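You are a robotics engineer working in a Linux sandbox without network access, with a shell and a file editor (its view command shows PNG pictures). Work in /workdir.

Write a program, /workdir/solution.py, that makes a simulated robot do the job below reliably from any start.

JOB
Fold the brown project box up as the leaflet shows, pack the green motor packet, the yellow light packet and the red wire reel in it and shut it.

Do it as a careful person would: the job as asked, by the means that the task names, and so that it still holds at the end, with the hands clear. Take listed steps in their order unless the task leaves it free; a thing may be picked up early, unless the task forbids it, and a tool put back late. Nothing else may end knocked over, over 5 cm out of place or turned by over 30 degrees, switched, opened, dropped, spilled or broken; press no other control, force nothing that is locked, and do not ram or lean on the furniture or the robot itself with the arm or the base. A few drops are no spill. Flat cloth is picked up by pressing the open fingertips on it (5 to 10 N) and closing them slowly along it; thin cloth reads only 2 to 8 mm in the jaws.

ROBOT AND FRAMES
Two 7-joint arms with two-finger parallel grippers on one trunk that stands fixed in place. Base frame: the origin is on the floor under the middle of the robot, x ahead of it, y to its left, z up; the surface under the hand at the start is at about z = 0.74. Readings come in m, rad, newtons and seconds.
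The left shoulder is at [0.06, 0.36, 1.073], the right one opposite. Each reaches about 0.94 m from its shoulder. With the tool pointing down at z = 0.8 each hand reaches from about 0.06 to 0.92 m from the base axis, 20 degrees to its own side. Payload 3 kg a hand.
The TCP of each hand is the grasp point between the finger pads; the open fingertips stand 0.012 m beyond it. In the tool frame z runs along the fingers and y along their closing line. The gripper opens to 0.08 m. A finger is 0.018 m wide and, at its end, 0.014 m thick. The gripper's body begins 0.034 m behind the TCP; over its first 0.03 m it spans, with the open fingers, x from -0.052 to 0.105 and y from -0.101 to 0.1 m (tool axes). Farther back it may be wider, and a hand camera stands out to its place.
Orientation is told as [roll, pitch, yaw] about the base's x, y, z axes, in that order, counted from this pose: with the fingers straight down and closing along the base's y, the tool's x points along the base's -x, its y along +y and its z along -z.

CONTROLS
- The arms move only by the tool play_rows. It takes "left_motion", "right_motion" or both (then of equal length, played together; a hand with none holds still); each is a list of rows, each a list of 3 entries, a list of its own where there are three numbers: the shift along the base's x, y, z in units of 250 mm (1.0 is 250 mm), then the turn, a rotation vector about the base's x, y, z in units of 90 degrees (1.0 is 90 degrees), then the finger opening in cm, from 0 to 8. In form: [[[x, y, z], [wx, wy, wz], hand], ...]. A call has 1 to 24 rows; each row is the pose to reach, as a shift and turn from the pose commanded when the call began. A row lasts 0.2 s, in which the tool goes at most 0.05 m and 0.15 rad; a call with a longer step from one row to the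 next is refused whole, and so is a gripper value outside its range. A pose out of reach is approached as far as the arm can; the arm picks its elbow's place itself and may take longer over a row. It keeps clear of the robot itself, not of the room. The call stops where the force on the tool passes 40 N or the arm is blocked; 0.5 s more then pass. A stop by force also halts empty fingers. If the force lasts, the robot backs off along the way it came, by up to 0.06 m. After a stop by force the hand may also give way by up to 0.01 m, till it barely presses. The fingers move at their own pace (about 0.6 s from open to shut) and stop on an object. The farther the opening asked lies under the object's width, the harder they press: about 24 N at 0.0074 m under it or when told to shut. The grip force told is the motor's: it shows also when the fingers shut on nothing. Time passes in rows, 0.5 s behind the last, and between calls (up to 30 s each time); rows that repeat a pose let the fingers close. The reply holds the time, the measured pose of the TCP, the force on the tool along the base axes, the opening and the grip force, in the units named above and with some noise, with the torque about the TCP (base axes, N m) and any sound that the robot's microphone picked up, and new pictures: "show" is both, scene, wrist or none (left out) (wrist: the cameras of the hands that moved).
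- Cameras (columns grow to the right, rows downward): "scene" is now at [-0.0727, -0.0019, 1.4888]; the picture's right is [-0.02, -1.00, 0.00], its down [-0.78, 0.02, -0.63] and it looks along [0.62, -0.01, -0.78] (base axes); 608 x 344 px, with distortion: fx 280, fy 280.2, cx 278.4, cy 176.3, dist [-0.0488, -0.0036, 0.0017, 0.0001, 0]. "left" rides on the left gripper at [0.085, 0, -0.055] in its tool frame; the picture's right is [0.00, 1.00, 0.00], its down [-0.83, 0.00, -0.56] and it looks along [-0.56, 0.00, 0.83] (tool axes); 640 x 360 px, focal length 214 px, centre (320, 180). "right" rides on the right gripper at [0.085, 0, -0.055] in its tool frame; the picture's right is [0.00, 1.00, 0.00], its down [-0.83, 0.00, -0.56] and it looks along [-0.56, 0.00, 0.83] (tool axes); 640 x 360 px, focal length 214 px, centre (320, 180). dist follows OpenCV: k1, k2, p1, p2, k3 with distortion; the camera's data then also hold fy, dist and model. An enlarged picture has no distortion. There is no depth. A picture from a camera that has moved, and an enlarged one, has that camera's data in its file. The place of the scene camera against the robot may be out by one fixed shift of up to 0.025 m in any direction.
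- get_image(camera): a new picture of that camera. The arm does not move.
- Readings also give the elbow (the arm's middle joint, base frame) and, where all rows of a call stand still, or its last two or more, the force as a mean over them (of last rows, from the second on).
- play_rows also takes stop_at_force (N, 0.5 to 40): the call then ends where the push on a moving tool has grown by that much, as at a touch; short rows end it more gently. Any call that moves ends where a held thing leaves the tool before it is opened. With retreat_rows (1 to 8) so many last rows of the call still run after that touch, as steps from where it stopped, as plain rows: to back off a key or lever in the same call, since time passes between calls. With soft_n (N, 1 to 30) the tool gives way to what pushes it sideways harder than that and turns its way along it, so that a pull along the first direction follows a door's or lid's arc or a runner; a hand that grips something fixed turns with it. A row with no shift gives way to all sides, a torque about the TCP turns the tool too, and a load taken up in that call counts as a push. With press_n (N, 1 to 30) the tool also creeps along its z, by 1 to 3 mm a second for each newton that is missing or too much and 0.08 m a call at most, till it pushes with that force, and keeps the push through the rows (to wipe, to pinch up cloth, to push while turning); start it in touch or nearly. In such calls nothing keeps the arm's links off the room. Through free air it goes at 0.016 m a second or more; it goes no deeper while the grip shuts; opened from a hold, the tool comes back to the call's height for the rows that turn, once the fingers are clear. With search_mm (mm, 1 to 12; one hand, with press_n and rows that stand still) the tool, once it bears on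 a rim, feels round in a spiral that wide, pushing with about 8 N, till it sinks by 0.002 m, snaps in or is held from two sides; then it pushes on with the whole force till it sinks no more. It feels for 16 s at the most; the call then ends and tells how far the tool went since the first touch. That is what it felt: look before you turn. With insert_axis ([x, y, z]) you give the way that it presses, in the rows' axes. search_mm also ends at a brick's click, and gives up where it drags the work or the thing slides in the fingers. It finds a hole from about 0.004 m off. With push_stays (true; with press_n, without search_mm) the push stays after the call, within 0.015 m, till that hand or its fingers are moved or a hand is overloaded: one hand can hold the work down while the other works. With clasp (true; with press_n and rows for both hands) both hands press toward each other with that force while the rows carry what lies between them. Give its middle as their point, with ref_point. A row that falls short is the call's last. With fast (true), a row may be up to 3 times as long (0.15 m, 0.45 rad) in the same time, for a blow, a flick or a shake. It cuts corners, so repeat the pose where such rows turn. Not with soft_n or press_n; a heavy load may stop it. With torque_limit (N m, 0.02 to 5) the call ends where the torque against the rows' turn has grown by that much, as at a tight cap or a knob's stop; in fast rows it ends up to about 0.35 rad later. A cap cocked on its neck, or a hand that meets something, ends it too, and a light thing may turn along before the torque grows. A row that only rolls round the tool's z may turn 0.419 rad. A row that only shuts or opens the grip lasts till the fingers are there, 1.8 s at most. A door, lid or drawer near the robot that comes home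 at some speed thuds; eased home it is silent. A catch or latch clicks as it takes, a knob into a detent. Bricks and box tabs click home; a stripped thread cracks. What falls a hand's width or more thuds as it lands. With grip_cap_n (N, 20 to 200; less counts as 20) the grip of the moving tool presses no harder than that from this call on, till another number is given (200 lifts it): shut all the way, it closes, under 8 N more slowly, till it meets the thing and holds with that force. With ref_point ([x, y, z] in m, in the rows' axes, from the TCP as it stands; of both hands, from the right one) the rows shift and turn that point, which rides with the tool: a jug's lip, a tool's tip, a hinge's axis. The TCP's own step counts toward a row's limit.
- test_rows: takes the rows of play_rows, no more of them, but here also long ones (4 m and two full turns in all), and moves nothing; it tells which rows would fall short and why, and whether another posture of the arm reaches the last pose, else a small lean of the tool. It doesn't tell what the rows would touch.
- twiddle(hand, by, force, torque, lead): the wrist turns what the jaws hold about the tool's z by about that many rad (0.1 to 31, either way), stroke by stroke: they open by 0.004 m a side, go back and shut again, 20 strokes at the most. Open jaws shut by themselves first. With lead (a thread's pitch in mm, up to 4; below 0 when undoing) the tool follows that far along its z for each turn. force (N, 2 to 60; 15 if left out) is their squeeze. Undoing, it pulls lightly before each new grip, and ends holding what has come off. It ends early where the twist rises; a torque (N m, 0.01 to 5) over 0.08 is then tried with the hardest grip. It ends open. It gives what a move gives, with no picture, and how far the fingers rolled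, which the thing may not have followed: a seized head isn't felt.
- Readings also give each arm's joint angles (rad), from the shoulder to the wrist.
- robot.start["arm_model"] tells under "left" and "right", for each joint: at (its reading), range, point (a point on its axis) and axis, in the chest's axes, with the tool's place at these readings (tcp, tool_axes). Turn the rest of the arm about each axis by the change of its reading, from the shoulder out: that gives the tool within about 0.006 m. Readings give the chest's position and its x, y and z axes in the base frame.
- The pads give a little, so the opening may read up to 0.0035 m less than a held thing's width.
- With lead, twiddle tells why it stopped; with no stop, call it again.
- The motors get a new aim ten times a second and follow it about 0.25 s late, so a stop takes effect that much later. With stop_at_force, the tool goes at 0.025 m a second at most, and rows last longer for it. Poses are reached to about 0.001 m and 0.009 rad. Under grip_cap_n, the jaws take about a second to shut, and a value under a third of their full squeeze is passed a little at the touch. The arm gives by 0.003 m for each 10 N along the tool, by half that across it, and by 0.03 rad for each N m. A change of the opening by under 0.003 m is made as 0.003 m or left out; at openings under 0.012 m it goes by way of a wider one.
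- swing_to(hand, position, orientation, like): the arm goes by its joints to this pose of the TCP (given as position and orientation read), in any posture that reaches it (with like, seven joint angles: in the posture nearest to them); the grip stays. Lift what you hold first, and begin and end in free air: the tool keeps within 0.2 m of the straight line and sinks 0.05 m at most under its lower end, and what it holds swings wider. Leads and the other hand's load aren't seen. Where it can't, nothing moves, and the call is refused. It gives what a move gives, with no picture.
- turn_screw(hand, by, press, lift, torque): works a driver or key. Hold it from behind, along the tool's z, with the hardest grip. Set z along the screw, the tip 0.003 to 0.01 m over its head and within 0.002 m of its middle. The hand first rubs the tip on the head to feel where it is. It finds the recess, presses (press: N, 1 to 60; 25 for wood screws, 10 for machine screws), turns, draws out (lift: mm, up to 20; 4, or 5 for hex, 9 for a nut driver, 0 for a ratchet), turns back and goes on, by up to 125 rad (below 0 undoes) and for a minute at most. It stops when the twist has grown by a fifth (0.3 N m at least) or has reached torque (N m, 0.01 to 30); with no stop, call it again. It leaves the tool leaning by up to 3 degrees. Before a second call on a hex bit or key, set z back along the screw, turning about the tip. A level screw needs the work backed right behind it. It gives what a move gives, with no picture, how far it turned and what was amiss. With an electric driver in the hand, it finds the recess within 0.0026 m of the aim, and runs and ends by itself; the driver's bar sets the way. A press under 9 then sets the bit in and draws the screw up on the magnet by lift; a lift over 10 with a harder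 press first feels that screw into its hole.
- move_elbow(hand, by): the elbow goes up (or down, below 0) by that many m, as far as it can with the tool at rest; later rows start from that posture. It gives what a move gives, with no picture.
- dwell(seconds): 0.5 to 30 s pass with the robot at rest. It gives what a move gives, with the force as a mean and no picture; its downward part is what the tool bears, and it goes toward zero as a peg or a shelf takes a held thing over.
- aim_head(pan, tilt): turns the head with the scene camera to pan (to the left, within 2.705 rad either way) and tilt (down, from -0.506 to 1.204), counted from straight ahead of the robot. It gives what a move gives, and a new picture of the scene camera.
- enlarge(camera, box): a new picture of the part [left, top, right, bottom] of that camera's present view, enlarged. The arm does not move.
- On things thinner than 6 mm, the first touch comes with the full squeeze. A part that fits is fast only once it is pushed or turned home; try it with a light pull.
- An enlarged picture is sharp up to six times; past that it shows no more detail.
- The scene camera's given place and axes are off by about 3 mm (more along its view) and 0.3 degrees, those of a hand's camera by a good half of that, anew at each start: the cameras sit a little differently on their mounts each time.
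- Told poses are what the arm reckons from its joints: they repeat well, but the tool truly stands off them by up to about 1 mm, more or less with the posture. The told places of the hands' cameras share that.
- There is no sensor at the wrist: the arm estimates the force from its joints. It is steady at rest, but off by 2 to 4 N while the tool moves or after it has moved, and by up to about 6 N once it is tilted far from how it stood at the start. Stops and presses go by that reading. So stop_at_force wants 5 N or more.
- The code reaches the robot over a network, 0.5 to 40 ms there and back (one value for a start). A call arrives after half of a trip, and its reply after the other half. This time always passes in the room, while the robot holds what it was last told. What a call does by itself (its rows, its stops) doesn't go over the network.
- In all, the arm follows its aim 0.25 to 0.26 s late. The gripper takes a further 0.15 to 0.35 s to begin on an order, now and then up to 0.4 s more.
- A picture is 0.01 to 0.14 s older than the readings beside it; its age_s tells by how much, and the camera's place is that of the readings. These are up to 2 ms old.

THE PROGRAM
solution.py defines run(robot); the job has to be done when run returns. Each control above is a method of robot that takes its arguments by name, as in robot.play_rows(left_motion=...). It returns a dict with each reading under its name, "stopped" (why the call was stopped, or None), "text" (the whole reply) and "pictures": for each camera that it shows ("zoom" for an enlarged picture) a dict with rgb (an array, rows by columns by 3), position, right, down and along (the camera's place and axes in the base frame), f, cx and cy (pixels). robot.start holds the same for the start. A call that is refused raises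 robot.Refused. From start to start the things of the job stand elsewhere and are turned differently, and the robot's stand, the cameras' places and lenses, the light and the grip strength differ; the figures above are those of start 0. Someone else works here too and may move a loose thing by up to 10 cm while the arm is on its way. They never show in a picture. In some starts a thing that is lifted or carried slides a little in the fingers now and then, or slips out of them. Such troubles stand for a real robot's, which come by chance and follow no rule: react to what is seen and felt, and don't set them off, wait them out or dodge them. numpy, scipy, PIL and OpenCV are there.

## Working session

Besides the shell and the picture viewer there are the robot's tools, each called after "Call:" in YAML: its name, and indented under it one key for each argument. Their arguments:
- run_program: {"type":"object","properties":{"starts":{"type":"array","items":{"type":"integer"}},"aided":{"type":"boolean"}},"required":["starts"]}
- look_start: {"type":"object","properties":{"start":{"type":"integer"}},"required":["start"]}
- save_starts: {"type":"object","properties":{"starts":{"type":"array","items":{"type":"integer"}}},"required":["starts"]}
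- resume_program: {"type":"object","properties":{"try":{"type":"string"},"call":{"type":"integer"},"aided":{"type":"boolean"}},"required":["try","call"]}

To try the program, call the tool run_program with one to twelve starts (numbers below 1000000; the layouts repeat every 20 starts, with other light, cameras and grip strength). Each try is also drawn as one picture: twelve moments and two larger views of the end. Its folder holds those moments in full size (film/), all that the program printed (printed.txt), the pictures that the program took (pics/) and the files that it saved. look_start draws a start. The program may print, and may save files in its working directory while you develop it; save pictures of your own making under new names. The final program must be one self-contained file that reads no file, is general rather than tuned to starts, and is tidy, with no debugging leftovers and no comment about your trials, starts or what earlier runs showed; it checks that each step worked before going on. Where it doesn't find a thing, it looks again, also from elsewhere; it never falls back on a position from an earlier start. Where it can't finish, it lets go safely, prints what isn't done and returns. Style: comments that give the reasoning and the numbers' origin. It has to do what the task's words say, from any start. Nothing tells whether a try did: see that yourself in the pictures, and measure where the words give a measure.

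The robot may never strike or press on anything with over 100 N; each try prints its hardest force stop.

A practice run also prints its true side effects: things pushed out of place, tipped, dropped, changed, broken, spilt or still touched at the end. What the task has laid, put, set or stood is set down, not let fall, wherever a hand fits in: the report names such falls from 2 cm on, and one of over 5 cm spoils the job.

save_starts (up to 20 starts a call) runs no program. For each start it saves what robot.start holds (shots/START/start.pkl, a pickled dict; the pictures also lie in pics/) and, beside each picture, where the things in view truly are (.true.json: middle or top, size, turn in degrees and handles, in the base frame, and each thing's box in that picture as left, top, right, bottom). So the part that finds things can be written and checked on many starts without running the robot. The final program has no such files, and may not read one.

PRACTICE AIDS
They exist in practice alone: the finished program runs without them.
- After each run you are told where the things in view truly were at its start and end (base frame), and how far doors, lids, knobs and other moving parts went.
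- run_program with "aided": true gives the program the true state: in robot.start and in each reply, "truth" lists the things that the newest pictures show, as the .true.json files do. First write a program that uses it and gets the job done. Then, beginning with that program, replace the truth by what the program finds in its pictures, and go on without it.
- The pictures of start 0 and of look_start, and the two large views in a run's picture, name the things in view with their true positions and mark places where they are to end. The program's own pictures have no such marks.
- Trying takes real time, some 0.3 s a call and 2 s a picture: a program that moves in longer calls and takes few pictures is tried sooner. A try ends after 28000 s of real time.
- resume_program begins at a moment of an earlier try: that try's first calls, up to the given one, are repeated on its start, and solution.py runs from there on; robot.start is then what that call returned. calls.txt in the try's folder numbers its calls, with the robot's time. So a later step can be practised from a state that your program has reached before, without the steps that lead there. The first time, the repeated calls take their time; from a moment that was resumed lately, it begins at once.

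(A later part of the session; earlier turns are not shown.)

View /workdir/runs/110_start3001/film.png

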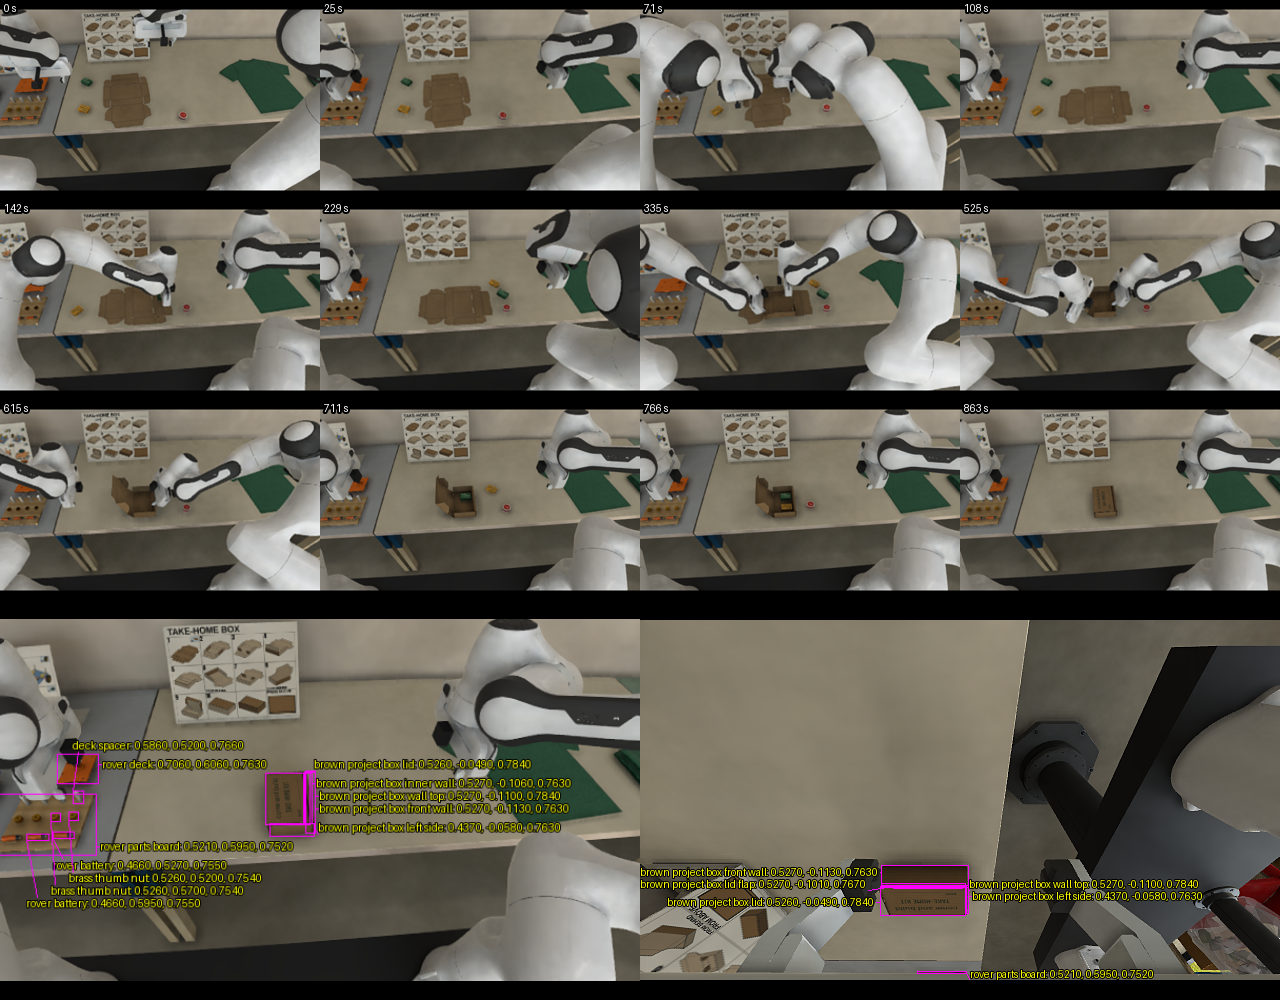

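```bash
cd /workdir && tail -42 runs/110_start3000/calls.txt | cut -c1-110; ls runs/110_start3000/pics/*.png | tail -12
```

```text
381 720.4 s play_rows
382 721.5 s play_rows
383 722.9 s play_rows
384 725.6 s play_rows
385 725.6 s enlarge
386 725.7 s enlarge
387 725.8 s enlarge
388 725.9 s enlarge
389 726.0 s enlarge
390 728.1 s play_rows
391 730.8 s play_rows
392 730.9 s enlarge
393 733.5 s play_rows
394 733.5 s enlarge
395 737.7 s play_rows
396 742.2 s play_rows
397 747.8 s dwell
398 750.0 s play_rows
399 751.9 s play_rows
400 751.9 s enlarge
401 752.9 s play_rows
402 758.3 s play_rows
403 759.0 s play_rows
404 760.5 s play_rows
405 761.6 s play_rows
406 768.2 s dwell
407 769.7 s play_rows
408 773.7 s play_rows
409 775.9 s play_rows
410 776.7 s swing_to
411 777.4 s swing_to
412 778.4 s swing_to
413 779.1 s swing_to
414 781.2 s play_rows
415 781.3 s enlarge
416 783.8 s play_rows
417 786.0 s play_rows
418 797.5 s dwell
419 798.8 s play_rows
420 801.7 s play_rows
421 801.7 s enlarge
422 804.6 s play_rows
runs/110_start3000/pics/426_right.png
runs/110_start3000/pics/428_zoom.png
runs/110_start3000/pics/434_zoom.png
runs/110_start3000/pics/435_zoom.png
runs/110_start3000/pics/436_zoom.png
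runs/110_start3000/pics/437_zoom.png
runs/110_start3000/pics/438_zoom.png
runs/110_start3000/pics/441_zoom.png
runs/110_start3000/pics/444_zoom.png
runs/110_start3000/pics/450_zoom.png
runs/110_start3000/pics/466_zoom.png
runs/110_start3000/pics/472_zoom.png
```

```bash
cd /workdir && cat > dev/ends.py <<'EOF'
import sys, glob, os
from PIL import Image, ImageDraw
run=sys.argv[1]
ds=sorted(glob.glob('/workdir/runs/%s_*'%run))
W,H=320,181
sheet=Image.new('RGB',(W*4,H*((len(ds)+1)//2)))
for i,d in enumerate(ds):
    z=sorted(glob.glob(d+'/pics/*_zoom.png'),key=lambda f:int(os.path.basename(f).split('_')[0]))
    for j,f in enumerate((z[-6],z[-1])):
        im=Image.open(f).convert('RGB'); w,h=im.size
        if j==0: im=im.crop((w*.2,h*.2,w*.8,h*.8))
        im=im.resize((W,H),Image.LANCZOS)
        ImageDraw.Draw(im).text((3,3),d.split('start')[-1]+' '+os.path.basename(f),fill=(255,255,0))
        sheet.paste(im,(W*(2*(i%2)+j),H*(i//2)))
sheet.save('/workdir/dev/ends_%s.png'%run)
EOF
python3 dev/ends.py 110
```

```text
(no output)
```

View /workdir/dev/ends_110.png

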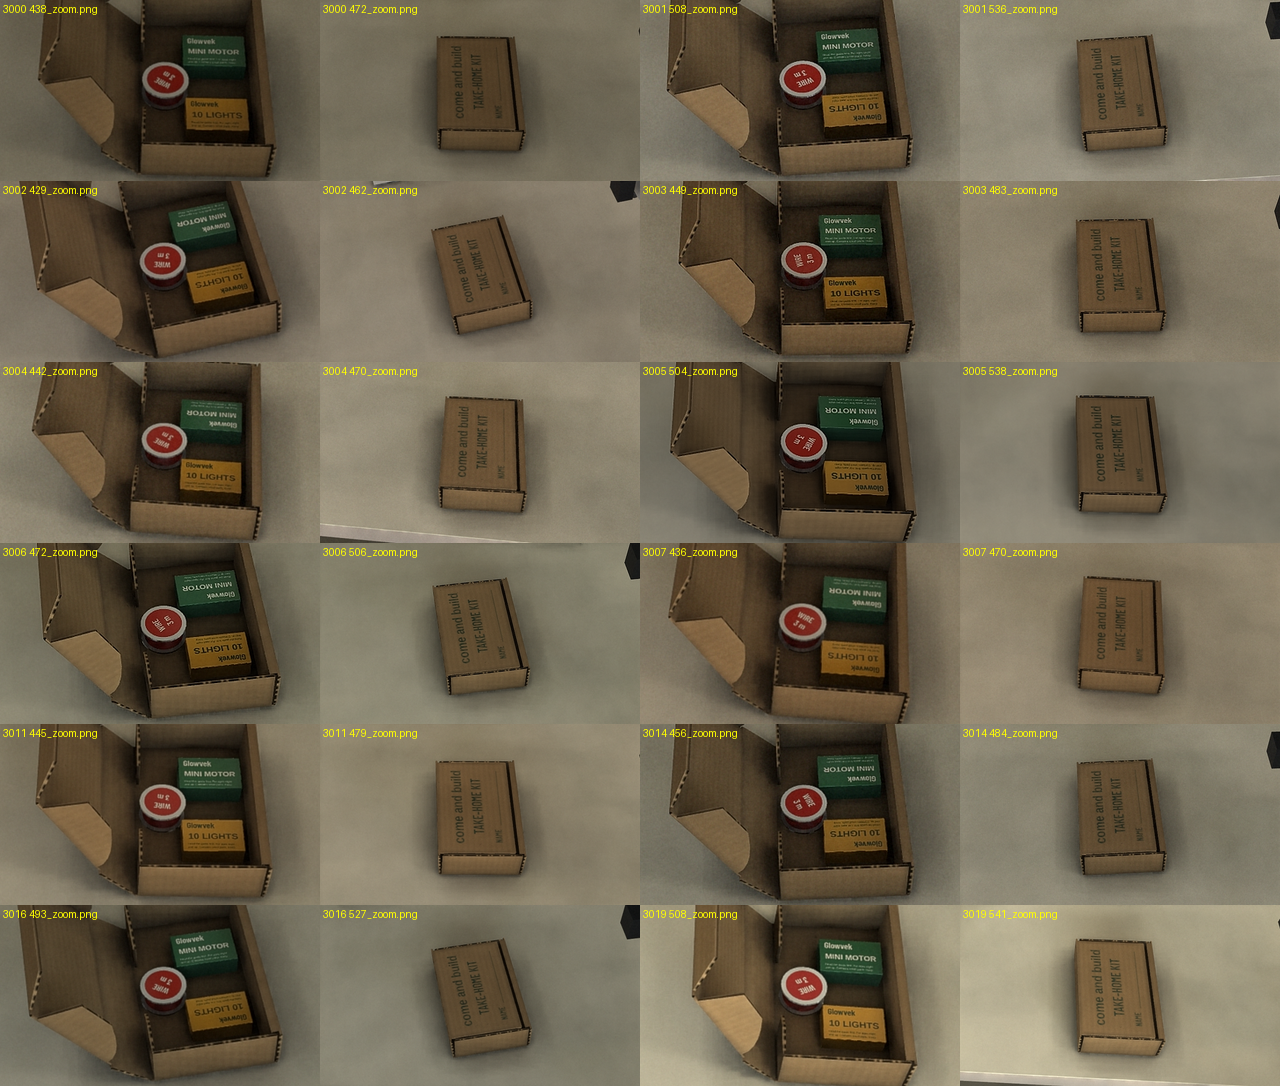

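Call:
run_program:
  starts: [3108,3109,3110,3112,3113,3115,3117,3118,3139,3126,3142,3165]
  aided: false

```text
start 3108: the program ran to its end; ended at 792 s after 416 calls; force stops 0; side effects: none; picture: runs/111_start3108/film.png
truly, at the start (base frame, m): brown project box middle [0.605, -0.055, 0.741], turned 90.0 degrees; green motor packet middle [0.36, 0.096, 0.75], turned 10.0 degrees; brown project box inside top [0.603, -0.055, 0.743], turned 90.0 degrees; yellow light packet middle [0.485, 0.291, 0.749], turned -142.0 degrees; red wire reel middle [0.479, -0.232, 0.75], turned 27.0 degrees; brown project box right side middle [0.605, 0.056, 0.741], turned to 0.0 degrees (shut 90.0, open 0.0); brown project box right back ear middle [0.528, 0.056, 0.741], turned to 0.0 degrees (shut 90.0, open 0.0); brown project box right front ear middle [0.686, 0.056, 0.741], turned to -0.0 degrees (shut 90.0, open 0.0); brown project box right lid wing middle [0.452, 0.045, 0.741], turned to 0.0 degrees (shut 90.0, open 0.0); brown project box left side middle [0.605, -0.165, 0.741], turned to 0.0 degrees (shut 90.0, open 0.0); brown project box left back ear middle [0.527, -0.165, 0.741], turned to 0.0 degrees (shut 90.0, open 0.0); brown project box back wall middle [0.527, -0.055, 0.741], turned to -0.0 degrees (shut 90.0, open 0.0); brown project box left front ear middle [0.685, -0.165, 0.741], turned to -0.0 degrees (shut 90.0, open 0.0); brown project box front wall middle [0.683, -0.055, 0.741], turned to -0.0 degrees (shut 90.0, open 0.0); brown project box left lid wing middle [0.451, -0.155, 0.741], turned to 0.0 degrees (shut 90.0, open 0.0); brown project box wall top middle [0.708, -0.055, 0.741], turned to -0.0 degrees (shut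 90.0, open 0.0)
truly, at the end (base frame, m): brown project box middle [0.525, -0.058, 0.741], turned 1.0 degrees; yellow light packet middle [0.488, -0.072, 0.752], turned 91.0 degrees; deck spacer middle [0.486, 0.52, 0.766], turned 90.0 degrees; brass thumb nut middle [0.426, 0.52, 0.754], turned 90.0 degrees; rover battery middle [0.366, 0.527, 0.755], turned -90.0 degrees; deck spacer middle [0.486, 0.57, 0.766], turned 90.0 degrees; brass thumb nut middle [0.426, 0.57, 0.754], turned 90.0 degrees; rover parts board middle [0.421, 0.595, 0.752], turned -90.0 degrees; rover battery middle [0.366, 0.595, 0.755], turned -90.0 degrees; rover deck middle [0.606, 0.606, 0.763], turned 0.0 degrees; deck rest middle [0.606, 0.605, 0.748], turned -90.0 degrees; brown project box wall top middle [0.526, -0.111, 0.785], turned to 87.1 degrees (shut 90.0, open 0.0); brown project box front wall middle [0.526, -0.115, 0.763], turned to 89.4 degrees (shut 90.0, open 0.0); brown project box inner wall middle [0.526, -0.108, 0.764], turned to 93.5 degrees (shut 90.0, open 0.0); brown project box lid flap middle [0.526, -0.103, 0.767], turned to 85.0 degrees (shut 90.0, open 0.0); brown project box left side middle [0.436, -0.06, 0.763], turned to 90.0 degrees (shut 90.0, open 0.0)
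truly, parts that move: brown project box right side turns from 90 (shut) to 0 (open) degrees: 0 at the start, 0 to 148.3 on the way, 91.4 at the end; brown project box right back ear turns from 90 (shut) to 0 (open) degrees: 0 at the start, -27.9 to 155.8 on the way, 89.4 at the end; brown project box right front ear turns from 90 (shut) to 0 (open) degrees: -0 at the start, -27.8 to 157.8 on the way, 89.6 at the end; brown project box right lid wing turns from 90 (shut) to 0 (open) degrees: 0 at the start, -0.2 to 160.2 on the way, 94.6 at the end; brown project box left side turns from 90 (shut) to 0 (open) degrees: 0 at the start, -0.1 to 149.1 on the way, 90 at the end; brown project box left back ear turns from 90 (shut) to 0 (open) degrees: 0 at the start, -31.3 to 155.9 on the way, 89.3 at the end; brown project box back wall turns from 90 (shut) to 0 (open) degrees: -0 at the start, -0.4 to 90.6 on the way, 86.6 at the end; brown project box left front ear turns from 90 (shut) to 0 (open) degrees: -0 at the start, -30.7 to 154.4 on the way, 89.6 at the end

start 3109: the program ran to its end; ended at 819 s after 439 calls; force stops 0; side effects: none; picture: runs/111_start3109/film.png
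truly, at the start (base frame, m): brown project box middle [0.623, -0.005, 0.741], turned 48.0 degrees; green motor packet middle [0.579, 0.338, 0.75], turned -173.0 degrees; brown project box inside top [0.621, -0.004, 0.743], turned 48.0 degrees; yellow light packet middle [0.697, 0.212, 0.749], turned -85.0 degrees; red wire reel middle [0.441, -0.156, 0.75], turned 62.0 degrees; brown project box right lid wing middle [0.574, 0.172, 0.741], turned to 0.0 degrees (shut 90.0, open 0.0); brown project box lid flap middle [0.458, 0.141, 0.741], turned to 0.0 degrees (shut 90.0, open 0.0); brown project box lid middle [0.509, 0.095, 0.741], turned to -0.0 degrees (shut 90.0, open 0.0); brown project box right back ear middle [0.638, 0.129, 0.741], turned to 0.0 degrees (shut 90.0, open 0.0); brown project box back wall middle [0.564, 0.047, 0.741], turned to -0.0 degrees (shut 90.0, open 0.0); brown project box left front ear middle [0.609, -0.141, 0.741], turned to -0.0 degrees (shut 90.0, open 0.0); brass thumb nut middle [0.526, 0.52, 0.754], turned 90.0 degrees; deck spacer middle [0.586, 0.52, 0.766], turned 90.0 degrees; brown project box left lid wing middle [0.441, 0.022, 0.741], turned to 0.0 degrees (shut 90.0, open 0.0); rover battery middle [0.466, 0.527, 0.755], turned -90.0 degrees; brown project box left side middle [0.549, -0.088, 0.741], turned to 0.0 degrees (shut 90.0, open 0.0)
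truly, at the end (base frame, m): brown project box middle [0.526, -0.056, 0.741], turned 2.0 degrees; rover battery middle [0.466, 0.527, 0.755], turned -90.0 degrees; brass thumb nut middle [0.526, 0.52, 0.754], turned 90.0 degrees; deck spacer middle [0.586, 0.52, 0.766], turned 90.0 degrees; brass thumb nut middle [0.526, 0.57, 0.754], turned 90.0 degrees; rover battery middle [0.466, 0.595, 0.755], turned -90.0 degrees; deck spacer middle [0.586, 0.57, 0.766], turned 90.0 degrees; rover parts board middle [0.521, 0.595, 0.752], turned -90.0 degrees; brown project box wall top middle [0.528, -0.11, 0.784], turned to 95.0 degrees (shut 90.0, open 0.0); brown project box front wall middle [0.528, -0.113, 0.763], turned to 89.4 degrees (shut 90.0, open 0.0); brown project box inner wall middle [0.528, -0.106, 0.763], turned to 84.1 degrees (shut 90.0, open 0.0); brown project box lid flap middle [0.528, -0.101, 0.767], turned to 86.2 degrees (shut 90.0, open 0.0); rover deck middle [0.706, 0.606, 0.763], turned 0.0 degrees; brown project box left side middle [0.438, -0.059, 0.763], turned to 91.5 degrees (shut 90.0, open 0.0); brown project box left lid wing middle [0.443, -0.054, 0.769], turned to 97.1 degrees (shut 90.0, open 0.0); brown project box lid middle [0.526, -0.049, 0.784], turned to 93.1 degrees (shut 90.0, open 0.0)
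truly, parts that move: brown project box right lid wing turns from 90 (shut) to 0 (open) degrees: 0 at the start, -0.3 to 159.8 on the way, 94.2 at the end; brown project box lid flap turns from 90 (shut) to 0 (open) degrees: 0 at the start, -0.1 to 99.3 on the way, 86.2 at the end; brown project box lid turns from 90 (shut) to 0 (open) degrees: -0 at the start, -0.1 to 93.2 on the way, 93.1 at the end; brown project box right back ear turns from 90 (shut) to 0 (open) degrees: 0 at the start, -27.8 to 156.6 on the way, 89.4 at the end; brown project box back wall turns from 90 (shut) to 0 (open) degrees: -0 at the start, -0.3 to 90.6 on the way, 87.1 at the end; brown project box left front ear turns from 90 (shut) to 0 (open) degrees: -0 at the start, -39.8 to 160.2 on the way, 89.6 at the end; brown project box left lid wing turns from 90 (shut) to 0 (open) degrees: 0 at the start, 0 to 164.4 on the way, 97.1 at the end; brown project box left side turns from 90 (shut) to 0 (open) degrees: 0 at the start, 0 to 151.4 on the way, 91.5 at the end
While trying to pack the yellow light packet: the hand lost what it held.

start 3110: the program ran to its end; ended at 845 s after 470 calls; force stops 0; side effects: none; picture: runs/111_start3110/film.png
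truly, at the start (base frame, m): brown project box middle [0.451, -0.045, 0.741], turned 61.0 degrees; green motor packet middle [0.404, 0.215, 0.75], turned 106.0 degrees; brown project box inside top [0.449, -0.044, 0.743], turned 61.0 degrees; yellow light packet middle [0.536, 0.211, 0.749], turned -65.0 degrees; red wire reel middle [0.496, -0.288, 0.75], turned -26.0 degrees; brown project box left front ear middle [0.468, -0.18, 0.741], turned to -0.0 degrees (shut 90.0, open 0.0); brown project box inner wall middle [0.563, -0.106, 0.741], turned to -0.0 degrees (shut 90.0, open 0.0); brown project box wall top middle [0.541, -0.095, 0.741], turned to -0.0 degrees (shut 90.0, open 0.0); brown project box front wall middle [0.52, -0.083, 0.741], turned to -0.0 degrees (shut 90.0, open 0.0); brown project box left side middle [0.398, -0.142, 0.741], turned to 0.0 degrees (shut 90.0, open 0.0); box leaflet middle [0.784, -0.19, 0.873], turned -100.0 degrees; brown project box right back ear middle [0.436, 0.089, 0.741], turned to 0.0 degrees (shut 90.0, open 0.0); brown project box right lid wing middle [0.365, 0.117, 0.741], turned to 0.0 degrees (shut 90.0, open 0.0); brown project box left back ear middle [0.33, -0.104, 0.741], turned to 0.0 degrees (shut 90.0, open 0.0); deck spacer middle [0.486, 0.47, 0.766], turned 90.0 degrees; brown project box right side middle [0.504, 0.052, 0.741], turned to 0.0 degrees (shut 90.0, open 0.0)
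truly, at the end (base frame, m): brown project box middle [0.459, -0.116, 0.741], turned 1.0 degrees; yellow light packet middle [0.422, -0.133, 0.752], turned -89.0 degrees; deck spacer middle [0.486, 0.47, 0.766], turned 90.0 degrees; brass thumb nut middle [0.426, 0.47, 0.754], turned 90.0 degrees; deck spacer middle [0.486, 0.52, 0.766], turned 90.0 degrees; rover battery middle [0.366, 0.477, 0.755], turned -90.0 degrees; brass thumb nut middle [0.426, 0.52, 0.754], turned 90.0 degrees; rover parts board middle [0.421, 0.545, 0.752], turned -90.0 degrees; rover battery middle [0.366, 0.545, 0.755], turned -90.0 degrees; brown project box wall top middle [0.46, -0.17, 0.785], turned to 88.3 degrees (shut 90.0, open 0.0); rover deck middle [0.606, 0.556, 0.763], turned 0.0 degrees; brown project box front wall middle [0.46, -0.173, 0.763], turned to 89.3 degrees (shut 90.0, open 0.0); brown project box inner wall middle [0.46, -0.166, 0.764], turned to 91.6 degrees (shut 90.0, open 0.0); brown project box lid flap middle [0.46, -0.162, 0.767], turned to 85.7 degrees (shut 90.0, open 0.0); brown project box left front ear middle [0.398, -0.171, 0.763], turned to 89.6 degrees (shut 90.0, open 0.0); deck rest middle [0.606, 0.555, 0.748], turned -90.0 degrees
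truly, parts that move: brown project box left front ear turns from 90 (shut) to 0 (open) degrees: -0 at the start, -36.6 to 155 on the way, 89.6 at the end; brown project box inner wall turns from 90 (shut) to 0 (open) degrees: -0 at the start, -0.3 to 104.8 on the way, 91.6 at the end; brown project box wall top turns from 90 (shut) to 0 (open) degrees: -0 at the start, -0.6 to 98.4 on the way, 88.3 at the end; brown project box front wall turns from 90 (shut) to 0 (open) degrees: -0 at the start, -0 to 90.6 on the way, 89.3 at the end; brown project box left side turns from 90 (shut) to 0 (open) degrees: 0 at the start, -0.3 to 150.6 on the way, 90.8 at the end; brown project box right back ear turns from 90 (shut) to 0 (open) degrees: 0 at the start, -31.8 to 159.1 on the way, 89.4 at the end; brown project box right lid wing turns from 90 (shut) to 0 (open) degrees: 0 at the start, -0.2 to 161.8 on the way, 94.8 at the end; brown project box left back ear turns from 90 (shut) to 0 (open) degrees: 0 at the start, -37.2 to 155.4 on the way, 89.4 at the end
While trying to clear the table round the blank: the fingers missed the green motor packet.

start 3112: the program ran to its end; ended at 862 s after 462 calls; force stops 0; side effects: none; picture: runs/111_start3112/film.png
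truly, at the start (base frame, m): brown project box middle [0.451, 0.11, 0.741], turned -84.0 degrees; green motor packet middle [0.377, 0.332, 0.75], turned 10.0 degrees; brown project box inside top [0.453, 0.11, 0.743], turned -84.0 degrees; yellow light packet middle [0.587, 0.305, 0.749], turned -114.0 degrees; red wire reel middle [0.46, -0.102, 0.75], turned 112.0 degrees; brown project box right side middle [0.462, -0.001, 0.741], turned to 0.0 degrees (shut 90.0, open 0.0); deck spacer middle [0.486, 0.62, 0.766], turned 90.0 degrees; brown project box right back ear middle [0.54, 0.008, 0.741], turned to 0.0 degrees (shut 90.0, open 0.0); brown project box right front ear middle [0.383, -0.009, 0.741], turned to -0.0 degrees (shut 90.0, open 0.0); brass thumb nut middle [0.426, 0.62, 0.754], turned 90.0 degrees; deck spacer middle [0.486, 0.67, 0.766], turned 90.0 degrees; brown project box right lid wing middle [0.614, 0.026, 0.741], turned to 0.0 degrees (shut 90.0, open 0.0); brown project box left back ear middle [0.517, 0.227, 0.741], turned to 0.0 degrees (shut 90.0, open 0.0); brown project box left lid wing middle [0.594, 0.225, 0.741], turned to 0.0 degrees (shut 90.0, open 0.0); brown project box back wall middle [0.529, 0.117, 0.741], turned to -0.0 degrees (shut 90.0, open 0.0); brown project box front wall middle [0.373, 0.102, 0.741], turned to -0.0 degrees (shut 90.0, open 0.0)
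truly, at the end (base frame, m): brown project box middle [0.477, -0.106, 0.741], turned 3.0 degrees; yellow light packet middle [0.441, -0.119, 0.752], turned -87.0 degrees; deck spacer middle [0.486, 0.62, 0.766], turned 90.0 degrees; brown project box wall top middle [0.48, -0.159, 0.785], turned to 86.9 degrees (shut 90.0, open 0.0); brass thumb nut middle [0.426, 0.62, 0.754], turned 90.0 degrees; brown project box front wall middle [0.48, -0.162, 0.763], turned to 89.4 degrees (shut 90.0, open 0.0); brown project box inner wall middle [0.48, -0.156, 0.764], turned to 93.7 degrees (shut 90.0, open 0.0); brown project box lid flap middle [0.479, -0.151, 0.768], turned to 85.0 degrees (shut 90.0, open 0.0); brown project box right front ear middle [0.541, -0.156, 0.763], turned to 89.6 degrees (shut 90.0, open 0.0); deck spacer middle [0.486, 0.67, 0.766], turned 90.0 degrees; brass thumb nut middle [0.426, 0.67, 0.754], turned 90.0 degrees; brown project box lid middle [0.477, -0.099, 0.785], turned to 92.8 degrees (shut 90.0, open 0.0); brown project box left lid wing middle [0.394, -0.105, 0.769], turned to 97.1 degrees (shut 90.0, open 0.0); brown project box left side middle [0.389, -0.11, 0.763], turned to 91.3 degrees (shut 90.0, open 0.0); rover parts board middle [0.421, 0.695, 0.752], turned -90.0 degrees; brown project box right lid wing middle [0.559, -0.097, 0.769], turned to 96.0 degrees (shut 90.0, open 0.0)
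truly, parts that move: brown project box right side turns from 90 (shut) to 0 (open) degrees: 0 at the start, 0 to 148.5 on the way, 90.2 at the end; brown project box right back ear turns from 90 (shut) to 0 (open) degrees: 0 at the start, -28.9 to 155.2 on the way, 89.3 at the end; brown project box right front ear turns from 90 (shut) to 0 (open) degrees: -0 at the start, -28.2 to 155 on the way, 89.6 at the end; brown project box right lid wing turns from 90 (shut) to 0 (open) degrees: 0 at the start, -0.3 to 162.4 on the way, 96 at the end; brown project box left back ear turns from 90 (shut) to 0 (open) degrees: 0 at the start, -37.7 to 155.3 on the way, 89.4 at the end; brown project box left lid wing turns from 90 (shut) to 0 (open) degrees: 0 at the start, -0.2 to 164.2 on the way, 97.1 at the end; brown project box back wall turns from 90 (shut) to 0 (open) degrees: -0 at the start, -0.8 to 90.6 on the way, 86.6 at the end; brown project box front wall turns from 90 (shut) to 0 (open) degrees: -0 at the start, -0 to 90.8 on the way, 89.4 at the end

start 3113: the program ran to its end; ended at 802 s after 427 calls; force stops 0; side effects: none; picture: runs/111_start3113/film.png
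truly, at the start (base frame, m): brown project box middle [0.618, -0.073, 0.741], turned -113.0 degrees; green motor packet middle [0.517, 0.216, 0.75], turned 1.0 degrees; brown project box inside top [0.619, -0.074, 0.743], turned -113.0 degrees; yellow light packet middle [0.687, 0.155, 0.749], turned -54.0 degrees; red wire reel middle [0.437, -0.214, 0.75], turned -43.0 degrees; brown project box right side middle [0.574, -0.175, 0.741], turned to 0.0 degrees (shut 90.0, open 0.0); brown project box right back ear middle [0.645, -0.205, 0.741], turned to 0.0 degrees (shut 90.0, open 0.0); brown project box right front ear middle [0.5, -0.142, 0.741], turned to -0.0 degrees (shut 90.0, open 0.0); brown project box right lid wing middle [0.719, -0.226, 0.741], turned to 0.0 degrees (shut 90.0, open 0.0); brown project box left front ear middle [0.588, 0.06, 0.741], turned to -0.0 degrees (shut 90.0, open 0.0); brown project box left side middle [0.662, 0.028, 0.741], turned to 0.0 degrees (shut 90.0, open 0.0); brown project box back wall middle [0.689, -0.104, 0.741], turned to -0.0 degrees (shut 90.0, open 0.0); deck spacer middle [0.586, 0.47, 0.766], turned 90.0 degrees; brown project box front wall middle [0.546, -0.042, 0.741], turned to -0.0 degrees (shut 90.0, open 0.0); brown project box lid middle [0.756, -0.133, 0.741], turned to -0.0 degrees (shut 90.0, open 0.0); brown project box wall top middle [0.523, -0.032, 0.741], turned to -0.0 degrees (shut 90.0, open 0.0)
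truly, at the end (base frame, m): brown project box middle [0.525, -0.054, 0.741], turned 0.0 degrees; green motor packet middle [0.561, -0.067, 0.753], turned -90.0 degrees; yellow light packet middle [0.487, -0.066, 0.752], turned -90.0 degrees; rover battery middle [0.466, 0.477, 0.755], turned -90.0 degrees; brass thumb nut middle [0.526, 0.47, 0.754], turned 90.0 degrees; deck spacer middle [0.586, 0.47, 0.766], turned 90.0 degrees; brass thumb nut middle [0.526, 0.52, 0.754], turned 90.0 degrees; rover battery middle [0.466, 0.545, 0.755], turned -90.0 degrees; deck spacer middle [0.586, 0.52, 0.766], turned 90.0 degrees; rover parts board middle [0.521, 0.545, 0.752], turned -90.0 degrees; brown project box wall top middle [0.525, -0.107, 0.784], turned to 93.1 degrees (shut 90.0, open 0.0); brown project box front wall middle [0.525, -0.11, 0.763], turned to 89.3 degrees (shut 90.0, open 0.0); rover deck middle [0.706, 0.556, 0.763], turned 0.0 degrees; brown project box inner wall middle [0.525, -0.103, 0.763], turned to 85.9 degrees (shut 90.0, open 0.0); brown project box lid flap middle [0.525, -0.099, 0.767], turned to 86.3 degrees (shut 90.0, open 0.0); brown project box right front ear middle [0.587, -0.107, 0.762], turned to 89.6 degrees (shut 90.0, open 0.0)
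truly, parts that move: brown project box right side turns from 90 (shut) to 0 (open) degrees: 0 at the start, 0 to 148.3 on the way, 91.5 at the end; brown project box right back ear turns from 90 (shut) to 0 (open) degrees: 0 at the start, -28 to 154.9 on the way, 89.4 at the end; brown project box right front ear turns from 90 (shut) to 0 (open) degrees: -0 at the start, -27.8 to 155.4 on the way, 89.6 at the end; brown project box right lid wing turns from 90 (shut) to 0 (open) degrees: 0 at the start, -0.2 to 165 on the way, 97.6 at the end; brown project box left front ear turns from 90 (shut) to 0 (open) degrees: -0 at the start, -27.8 to 154.8 on the way, 89.6 at the end; brown project box left side turns from 90 (shut) to 0 (open) degrees: 0 at the start, -0.2 to 148.4 on the way, 91.4 at the end; brown project box back wall turns from 90 (shut) to 0 (open) degrees: -0 at the start, -0.4 to 90.6 on the way, 86.5 at the end; brown project box front wall turns from 90 (shut) to 0 (open) degrees: -0 at the start, -0 to 90.6 on the way, 89.3 at the end

start 3115: the program ran to its end; ended at 913 s after 483 calls; force stops 0; side effects: none; picture: runs/111_start3115/film.png
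truly, at the start (base frame, m): brown project box middle [0.458, 0.009, 0.741], turned -110.0 degrees; green motor packet middle [0.381, 0.21, 0.75], turned -85.0 degrees; brown project box inside top [0.46, 0.008, 0.743], turned -110.0 degrees; yellow light packet middle [0.577, 0.191, 0.749], turned 176.0 degrees; red wire reel middle [0.366, -0.164, 0.75], turned -106.0 degrees; brown project box right lid wing middle [0.568, -0.138, 0.741], turned to 0.0 degrees (shut 90.0, open 0.0); brown project box lid flap middle [0.664, -0.067, 0.741], turned to 0.0 degrees (shut 90.0, open 0.0); box leaflet middle [0.852, -0.055, 0.873], turned -73.0 degrees; brown project box lid middle [0.6, -0.043, 0.741], turned to -0.0 degrees (shut 90.0, open 0.0); brown project box left front ear middle [0.421, 0.14, 0.741], turned to -0.0 degrees (shut 90.0, open 0.0); brown project box left side middle [0.496, 0.113, 0.741], turned to 0.0 degrees (shut 90.0, open 0.0); brown project box right back ear middle [0.493, -0.122, 0.741], turned to 0.0 degrees (shut 90.0, open 0.0); brown project box back wall middle [0.531, -0.018, 0.741], turned to -0.0 degrees (shut 90.0, open 0.0); brown project box left back ear middle [0.569, 0.086, 0.741], turned to 0.0 degrees (shut 90.0, open 0.0); brown project box left lid wing middle [0.637, 0.05, 0.741], turned to 0.0 degrees (shut 90.0, open 0.0); brown project box front wall middle [0.384, 0.036, 0.741], turned to -0.0 degrees (shut 90.0, open 0.0)
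truly, at the end (base frame, m): brown project box middle [0.483, -0.115, 0.741], turned 1.0 degrees; yellow light packet middle [0.446, -0.129, 0.752], turned 91.0 degrees; deck spacer middle [0.486, 0.52, 0.766], turned 90.0 degrees; brass thumb nut middle [0.426, 0.52, 0.754], turned 90.0 degrees; rover battery middle [0.366, 0.527, 0.755], turned -90.0 degrees; deck spacer middle [0.486, 0.57, 0.766], turned 90.0 degrees; brass thumb nut middle [0.426, 0.57, 0.754], turned 90.0 degrees; brown project box wall top middle [0.485, -0.168, 0.785], turned to 88.0 degrees (shut 90.0, open 0.0); rover parts board middle [0.421, 0.595, 0.752], turned -90.0 degrees; rover battery middle [0.366, 0.595, 0.755], turned -90.0 degrees; brown project box front wall middle [0.485, -0.171, 0.763], turned to 89.4 degrees (shut 90.0, open 0.0); brown project box inner wall middle [0.484, -0.165, 0.764], turned to 92.6 degrees (shut 90.0, open 0.0); brown project box lid flap middle [0.484, -0.16, 0.767], turned to 85.0 degrees (shut 90.0, open 0.0); rover deck middle [0.606, 0.606, 0.763], turned 0.0 degrees; brown project box lid middle [0.483, -0.107, 0.785], turned to 92.9 degrees (shut 90.0, open 0.0); brown project box left lid wing middle [0.4, -0.112, 0.769], turned to 94.4 degrees (shut 90.0, open 0.0)
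truly, parts that move: brown project box right lid wing turns from 90 (shut) to 0 (open) degrees: 0 at the start, -0.3 to 166.4 on the way, 96.6 at the end; brown project box lid flap turns from 90 (shut) to 0 (open) degrees: 0 at the start, 0 to 94.3 on the way, 85 at the end; brown project box lid turns from 90 (shut) to 0 (open) degrees: -0 at the start, -0.3 to 92.9 on the way, 92.9 at the end; brown project box left front ear turns from 90 (shut) to 0 (open) degrees: -0 at the start, -29 to 154.9 on the way, 89.5 at the end; brown project box left side turns from 90 (shut) to 0 (open) degrees: 0 at the start, -0.2 to 148.7 on the way, 90.1 at the end; brown project box right back ear turns from 90 (shut) to 0 (open) degrees: 0 at the start, -29.4 to 158.4 on the way, 89.4 at the end; brown project box back wall turns from 90 (shut) to 0 (open) degrees: -0 at the start, -0.4 to 90.6 on the way, 87.1 at the end; brown project box left back ear turns from 90 (shut) to 0 (open) degrees: 0 at the start, -29.6 to 155.3 on the way, 89.3 at the end
Not yet able to fold the far wing.
While trying to pack the green motor packet: the fingers missed the green motor packet.

start 3117: the program ran to its end; ended at 813 s after 427 calls; force stops 0; side effects: none; picture: runs/111_start3117/film.png
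truly, at the start (base frame, m): brown project box middle [0.501, 0.041, 0.741], turned -57.0 degrees; green motor packet middle [0.377, 0.265, 0.75], turned -93.0 degrees; brown project box inside top [0.502, 0.042, 0.743], turned -57.0 degrees; yellow light packet middle [0.487, 0.276, 0.749], turned -150.0 degrees; red wire reel middle [0.534, -0.167, 0.75], turned 114.0 degrees; brown project box right front ear middle [0.493, -0.095, 0.741], turned to -0.0 degrees (shut 90.0, open 0.0); brown project box right side middle [0.561, -0.052, 0.741], turned to 0.0 degrees (shut 90.0, open 0.0); brown project box right back ear middle [0.626, -0.009, 0.741], turned to 0.0 degrees (shut 90.0, open 0.0); brown project box front wall middle [0.435, -0.002, 0.741], turned to -0.0 degrees (shut 90.0, open 0.0); brown project box left back ear middle [0.506, 0.176, 0.741], turned to 0.0 degrees (shut 90.0, open 0.0); brown project box wall top middle [0.414, -0.015, 0.741], turned to -0.0 degrees (shut 90.0, open 0.0); brown project box inner wall middle [0.394, -0.028, 0.741], turned to 0.0 degrees (shut 90.0, open 0.0); brown project box left side middle [0.44, 0.134, 0.741], turned to 0.0 degrees (shut 90.0, open 0.0); brown project box left lid wing middle [0.575, 0.209, 0.741], turned to 0.0 degrees (shut 90.0, open 0.0); brown project box back wall middle [0.566, 0.084, 0.741], turned to -0.0 degrees (shut 90.0, open 0.0); brown project box right lid wing middle [0.684, 0.041, 0.741], turned to 0.0 degrees (shut 90.0, open 0.0)
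truly, at the end (base frame, m): brown project box middle [0.527, -0.053, 0.741], turned 2.0 degrees; brown project box inside top [0.527, -0.051, 0.743], turned 2.0 degrees; yellow light packet middle [0.489, -0.068, 0.752], turned 91.0 degrees; brass thumb nut middle [0.476, 0.57, 0.754], turned 90.0 degrees; deck spacer middle [0.536, 0.57, 0.766], turned 90.0 degrees; rover battery middle [0.416, 0.577, 0.755], turned -90.0 degrees; brass thumb nut middle [0.476, 0.62, 0.754], turned 90.0 degrees; deck spacer middle [0.536, 0.62, 0.766], turned 90.0 degrees; rover battery middle [0.416, 0.645, 0.755], turned -90.0 degrees; rover parts board middle [0.471, 0.645, 0.752], turned -90.0 degrees; brown project box wall top middle [0.529, -0.106, 0.785], turned to 86.7 degrees (shut 90.0, open 0.0); brown project box front wall middle [0.529, -0.109, 0.763], turned to 89.4 degrees (shut 90.0, open 0.0); brown project box inner wall middle [0.528, -0.103, 0.764], turned to 93.8 degrees (shut 90.0, open 0.0); brown project box lid flap middle [0.528, -0.098, 0.767], turned to 85.0 degrees (shut 90.0, open 0.0); rover deck middle [0.656, 0.656, 0.763], turned 0.0 degrees; brown project box left side middle [0.438, -0.055, 0.763], turned to 90.6 degrees (shut 90.0, open 0.0)
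truly, parts that move: brown project box right front ear turns from 90 (shut) to 0 (open) degrees: -0 at the start, -29.6 to 153.7 on the way, 89.6 at the end; brown project box right side turns from 90 (shut) to 0 (open) degrees: 0 at the start, 0 to 148.9 on the way, 90.8 at the end; brown project box right back ear turns from 90 (shut) to 0 (open) degrees: 0 at the start, -30.2 to 155.4 on the way, 89.4 at the end; brown project box front wall turns from 90 (shut) to 0 (open) degrees: -0 at the start, -0 to 90.7 on the way, 89.4 at the end; brown project box left back ear turns from 90 (shut) to 0 (open) degrees: 0 at the start, -27.8 to 155.9 on the way, 89.3 at the end; brown project box wall top turns from 90 (shut) to 0 (open) degrees: -0 at the start, -0.6 to 98.1 on the way, 86.7 at the end; brown project box inner wall turns from 90 (shut) to 0 (open) degrees: 0 at the start, -0.3 to 105.9 on the way, 93.8 at the end; brown project box left side turns from 90 (shut) to 0 (open) degrees: 0 at the start, -0.4 to 148.2 on the way, 90.6 at the end

start 3118: the program ran to its end; ended at 1007 s after 524 calls; force stops 0; side effects: none; picture: runs/111_start3118/film.png
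truly, at the start (base frame, m): brown project box middle [0.492, -0.184, 0.741], turned -65.0 degrees; green motor packet middle [0.589, 0.127, 0.75], turned 34.0 degrees; brown project box inside top [0.493, -0.183, 0.743], turned -65.0 degrees; yellow light packet middle [0.428, 0.066, 0.749], turned 24.0 degrees; red wire reel middle [0.591, -0.351, 0.75], turned 23.0 degrees; brown project box right front ear middle [0.466, -0.318, 0.741], turned to -0.0 degrees (shut 90.0, open 0.0); brown project box right side middle [0.539, -0.284, 0.741], turned to 0.0 degrees (shut 90.0, open 0.0); brown project box wall top middle [0.398, -0.227, 0.741], turned to -0.0 degrees (shut 90.0, open 0.0); brown project box inner wall middle [0.376, -0.238, 0.741], turned to 0.0 degrees (shut 90.0, open 0.0); brown project box front wall middle [0.421, -0.217, 0.741], turned to -0.0 degrees (shut 90.0, open 0.0); brown project box left lid wing middle [0.588, -0.028, 0.741], turned to 0.0 degrees (shut 90.0, open 0.0); brown project box right back ear middle [0.609, -0.251, 0.741], turned to 0.0 degrees (shut 90.0, open 0.0); brown project box left back ear middle [0.515, -0.051, 0.741], turned to 0.0 degrees (shut 90.0, open 0.0); brown project box lid flap middle [0.691, -0.09, 0.741], turned to 0.0 degrees (shut 90.0, open 0.0); brown project box back wall middle [0.562, -0.15, 0.741], turned to -0.0 degrees (shut 90.0, open 0.0); brown project box lid middle [0.629, -0.119, 0.741], turned to -0.0 degrees (shut 90.0, open 0.0)
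truly, at the end (base frame, m): brown project box middle [0.522, -0.07, 0.741], turned 3.0 degrees; brass thumb nut middle [0.476, 0.42, 0.754], turned 90.0 degrees; rover battery middle [0.416, 0.427, 0.755], turned -90.0 degrees; deck spacer middle [0.536, 0.42, 0.766], turned 90.0 degrees; brass thumb nut middle [0.476, 0.47, 0.754], turned 90.0 degrees; deck spacer middle [0.536, 0.47, 0.766], turned 90.0 degrees; rover battery middle [0.416, 0.495, 0.755], turned -90.0 degrees; rover parts board middle [0.471, 0.495, 0.752], turned -90.0 degrees; rover deck middle [0.656, 0.506, 0.763], turned 0.0 degrees; deck rest middle [0.656, 0.505, 0.748], turned -90.0 degrees; brown project box wall top middle [0.525, -0.123, 0.785], turned to 85.7 degrees (shut 90.0, open 0.0); brown project box front wall middle [0.525, -0.127, 0.763], turned to 89.4 degrees (shut 90.0, open 0.0); brown project box inner wall middle [0.525, -0.12, 0.764], turned to 94.0 degrees (shut 90.0, open 0.0); brown project box lid flap middle [0.525, -0.115, 0.768], turned to 86.0 degrees (shut 90.0, open 0.0); brown project box left side middle [0.434, -0.074, 0.763], turned to 90.7 degrees (shut 90.0, open 0.0); brown project box left lid wing middle [0.439, -0.069, 0.769], turned to 96.1 degrees (shut 90.0, open 0.0)
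truly, parts that move: brown project box right front ear turns from 90 (shut) to 0 (open) degrees: -0 at the start, -24.9 to 157.9 on the way, 89.6 at the end; brown project box right side turns from 90 (shut) to 0 (open) degrees: 0 at the start, 0 to 147 on the way, 91.4 at the end; brown project box wall top turns from 90 (shut) to 0 (open) degrees: -0 at the start, -0.5 to 98.1 on the way, 85.7 at the end; brown project box inner wall turns from 90 (shut) to 0 (open) degrees: 0 at the start, -0.2 to 107.8 on the way, 94 at the end; brown project box front wall turns from 90 (shut) to 0 (open) degrees: -0 at the start, -0 to 90.6 on the way, 89.4 at the end; brown project box left lid wing turns from 90 (shut) to 0 (open) degrees: 0 at the start, 0 to 162.1 on the way, 96.1 at the end; brown project box right back ear turns from 90 (shut) to 0 (open) degrees: 0 at the start, -25.3 to 155.3 on the way, 89.4 at the end; brown project box left back ear turns from 90 (shut) to 0 (open) degrees: 0 at the start, -27.8 to 155.8 on the way, 89.4 at the end
Not yet able to fold the far side.
Not yet able to fold the near side.
While trying to shut the box: something holds the lid up.

start 3139: the program ran to its end; ended at 445 s after 312 calls; force stops 0; side effects: none; picture: runs/111_start3139/film.png
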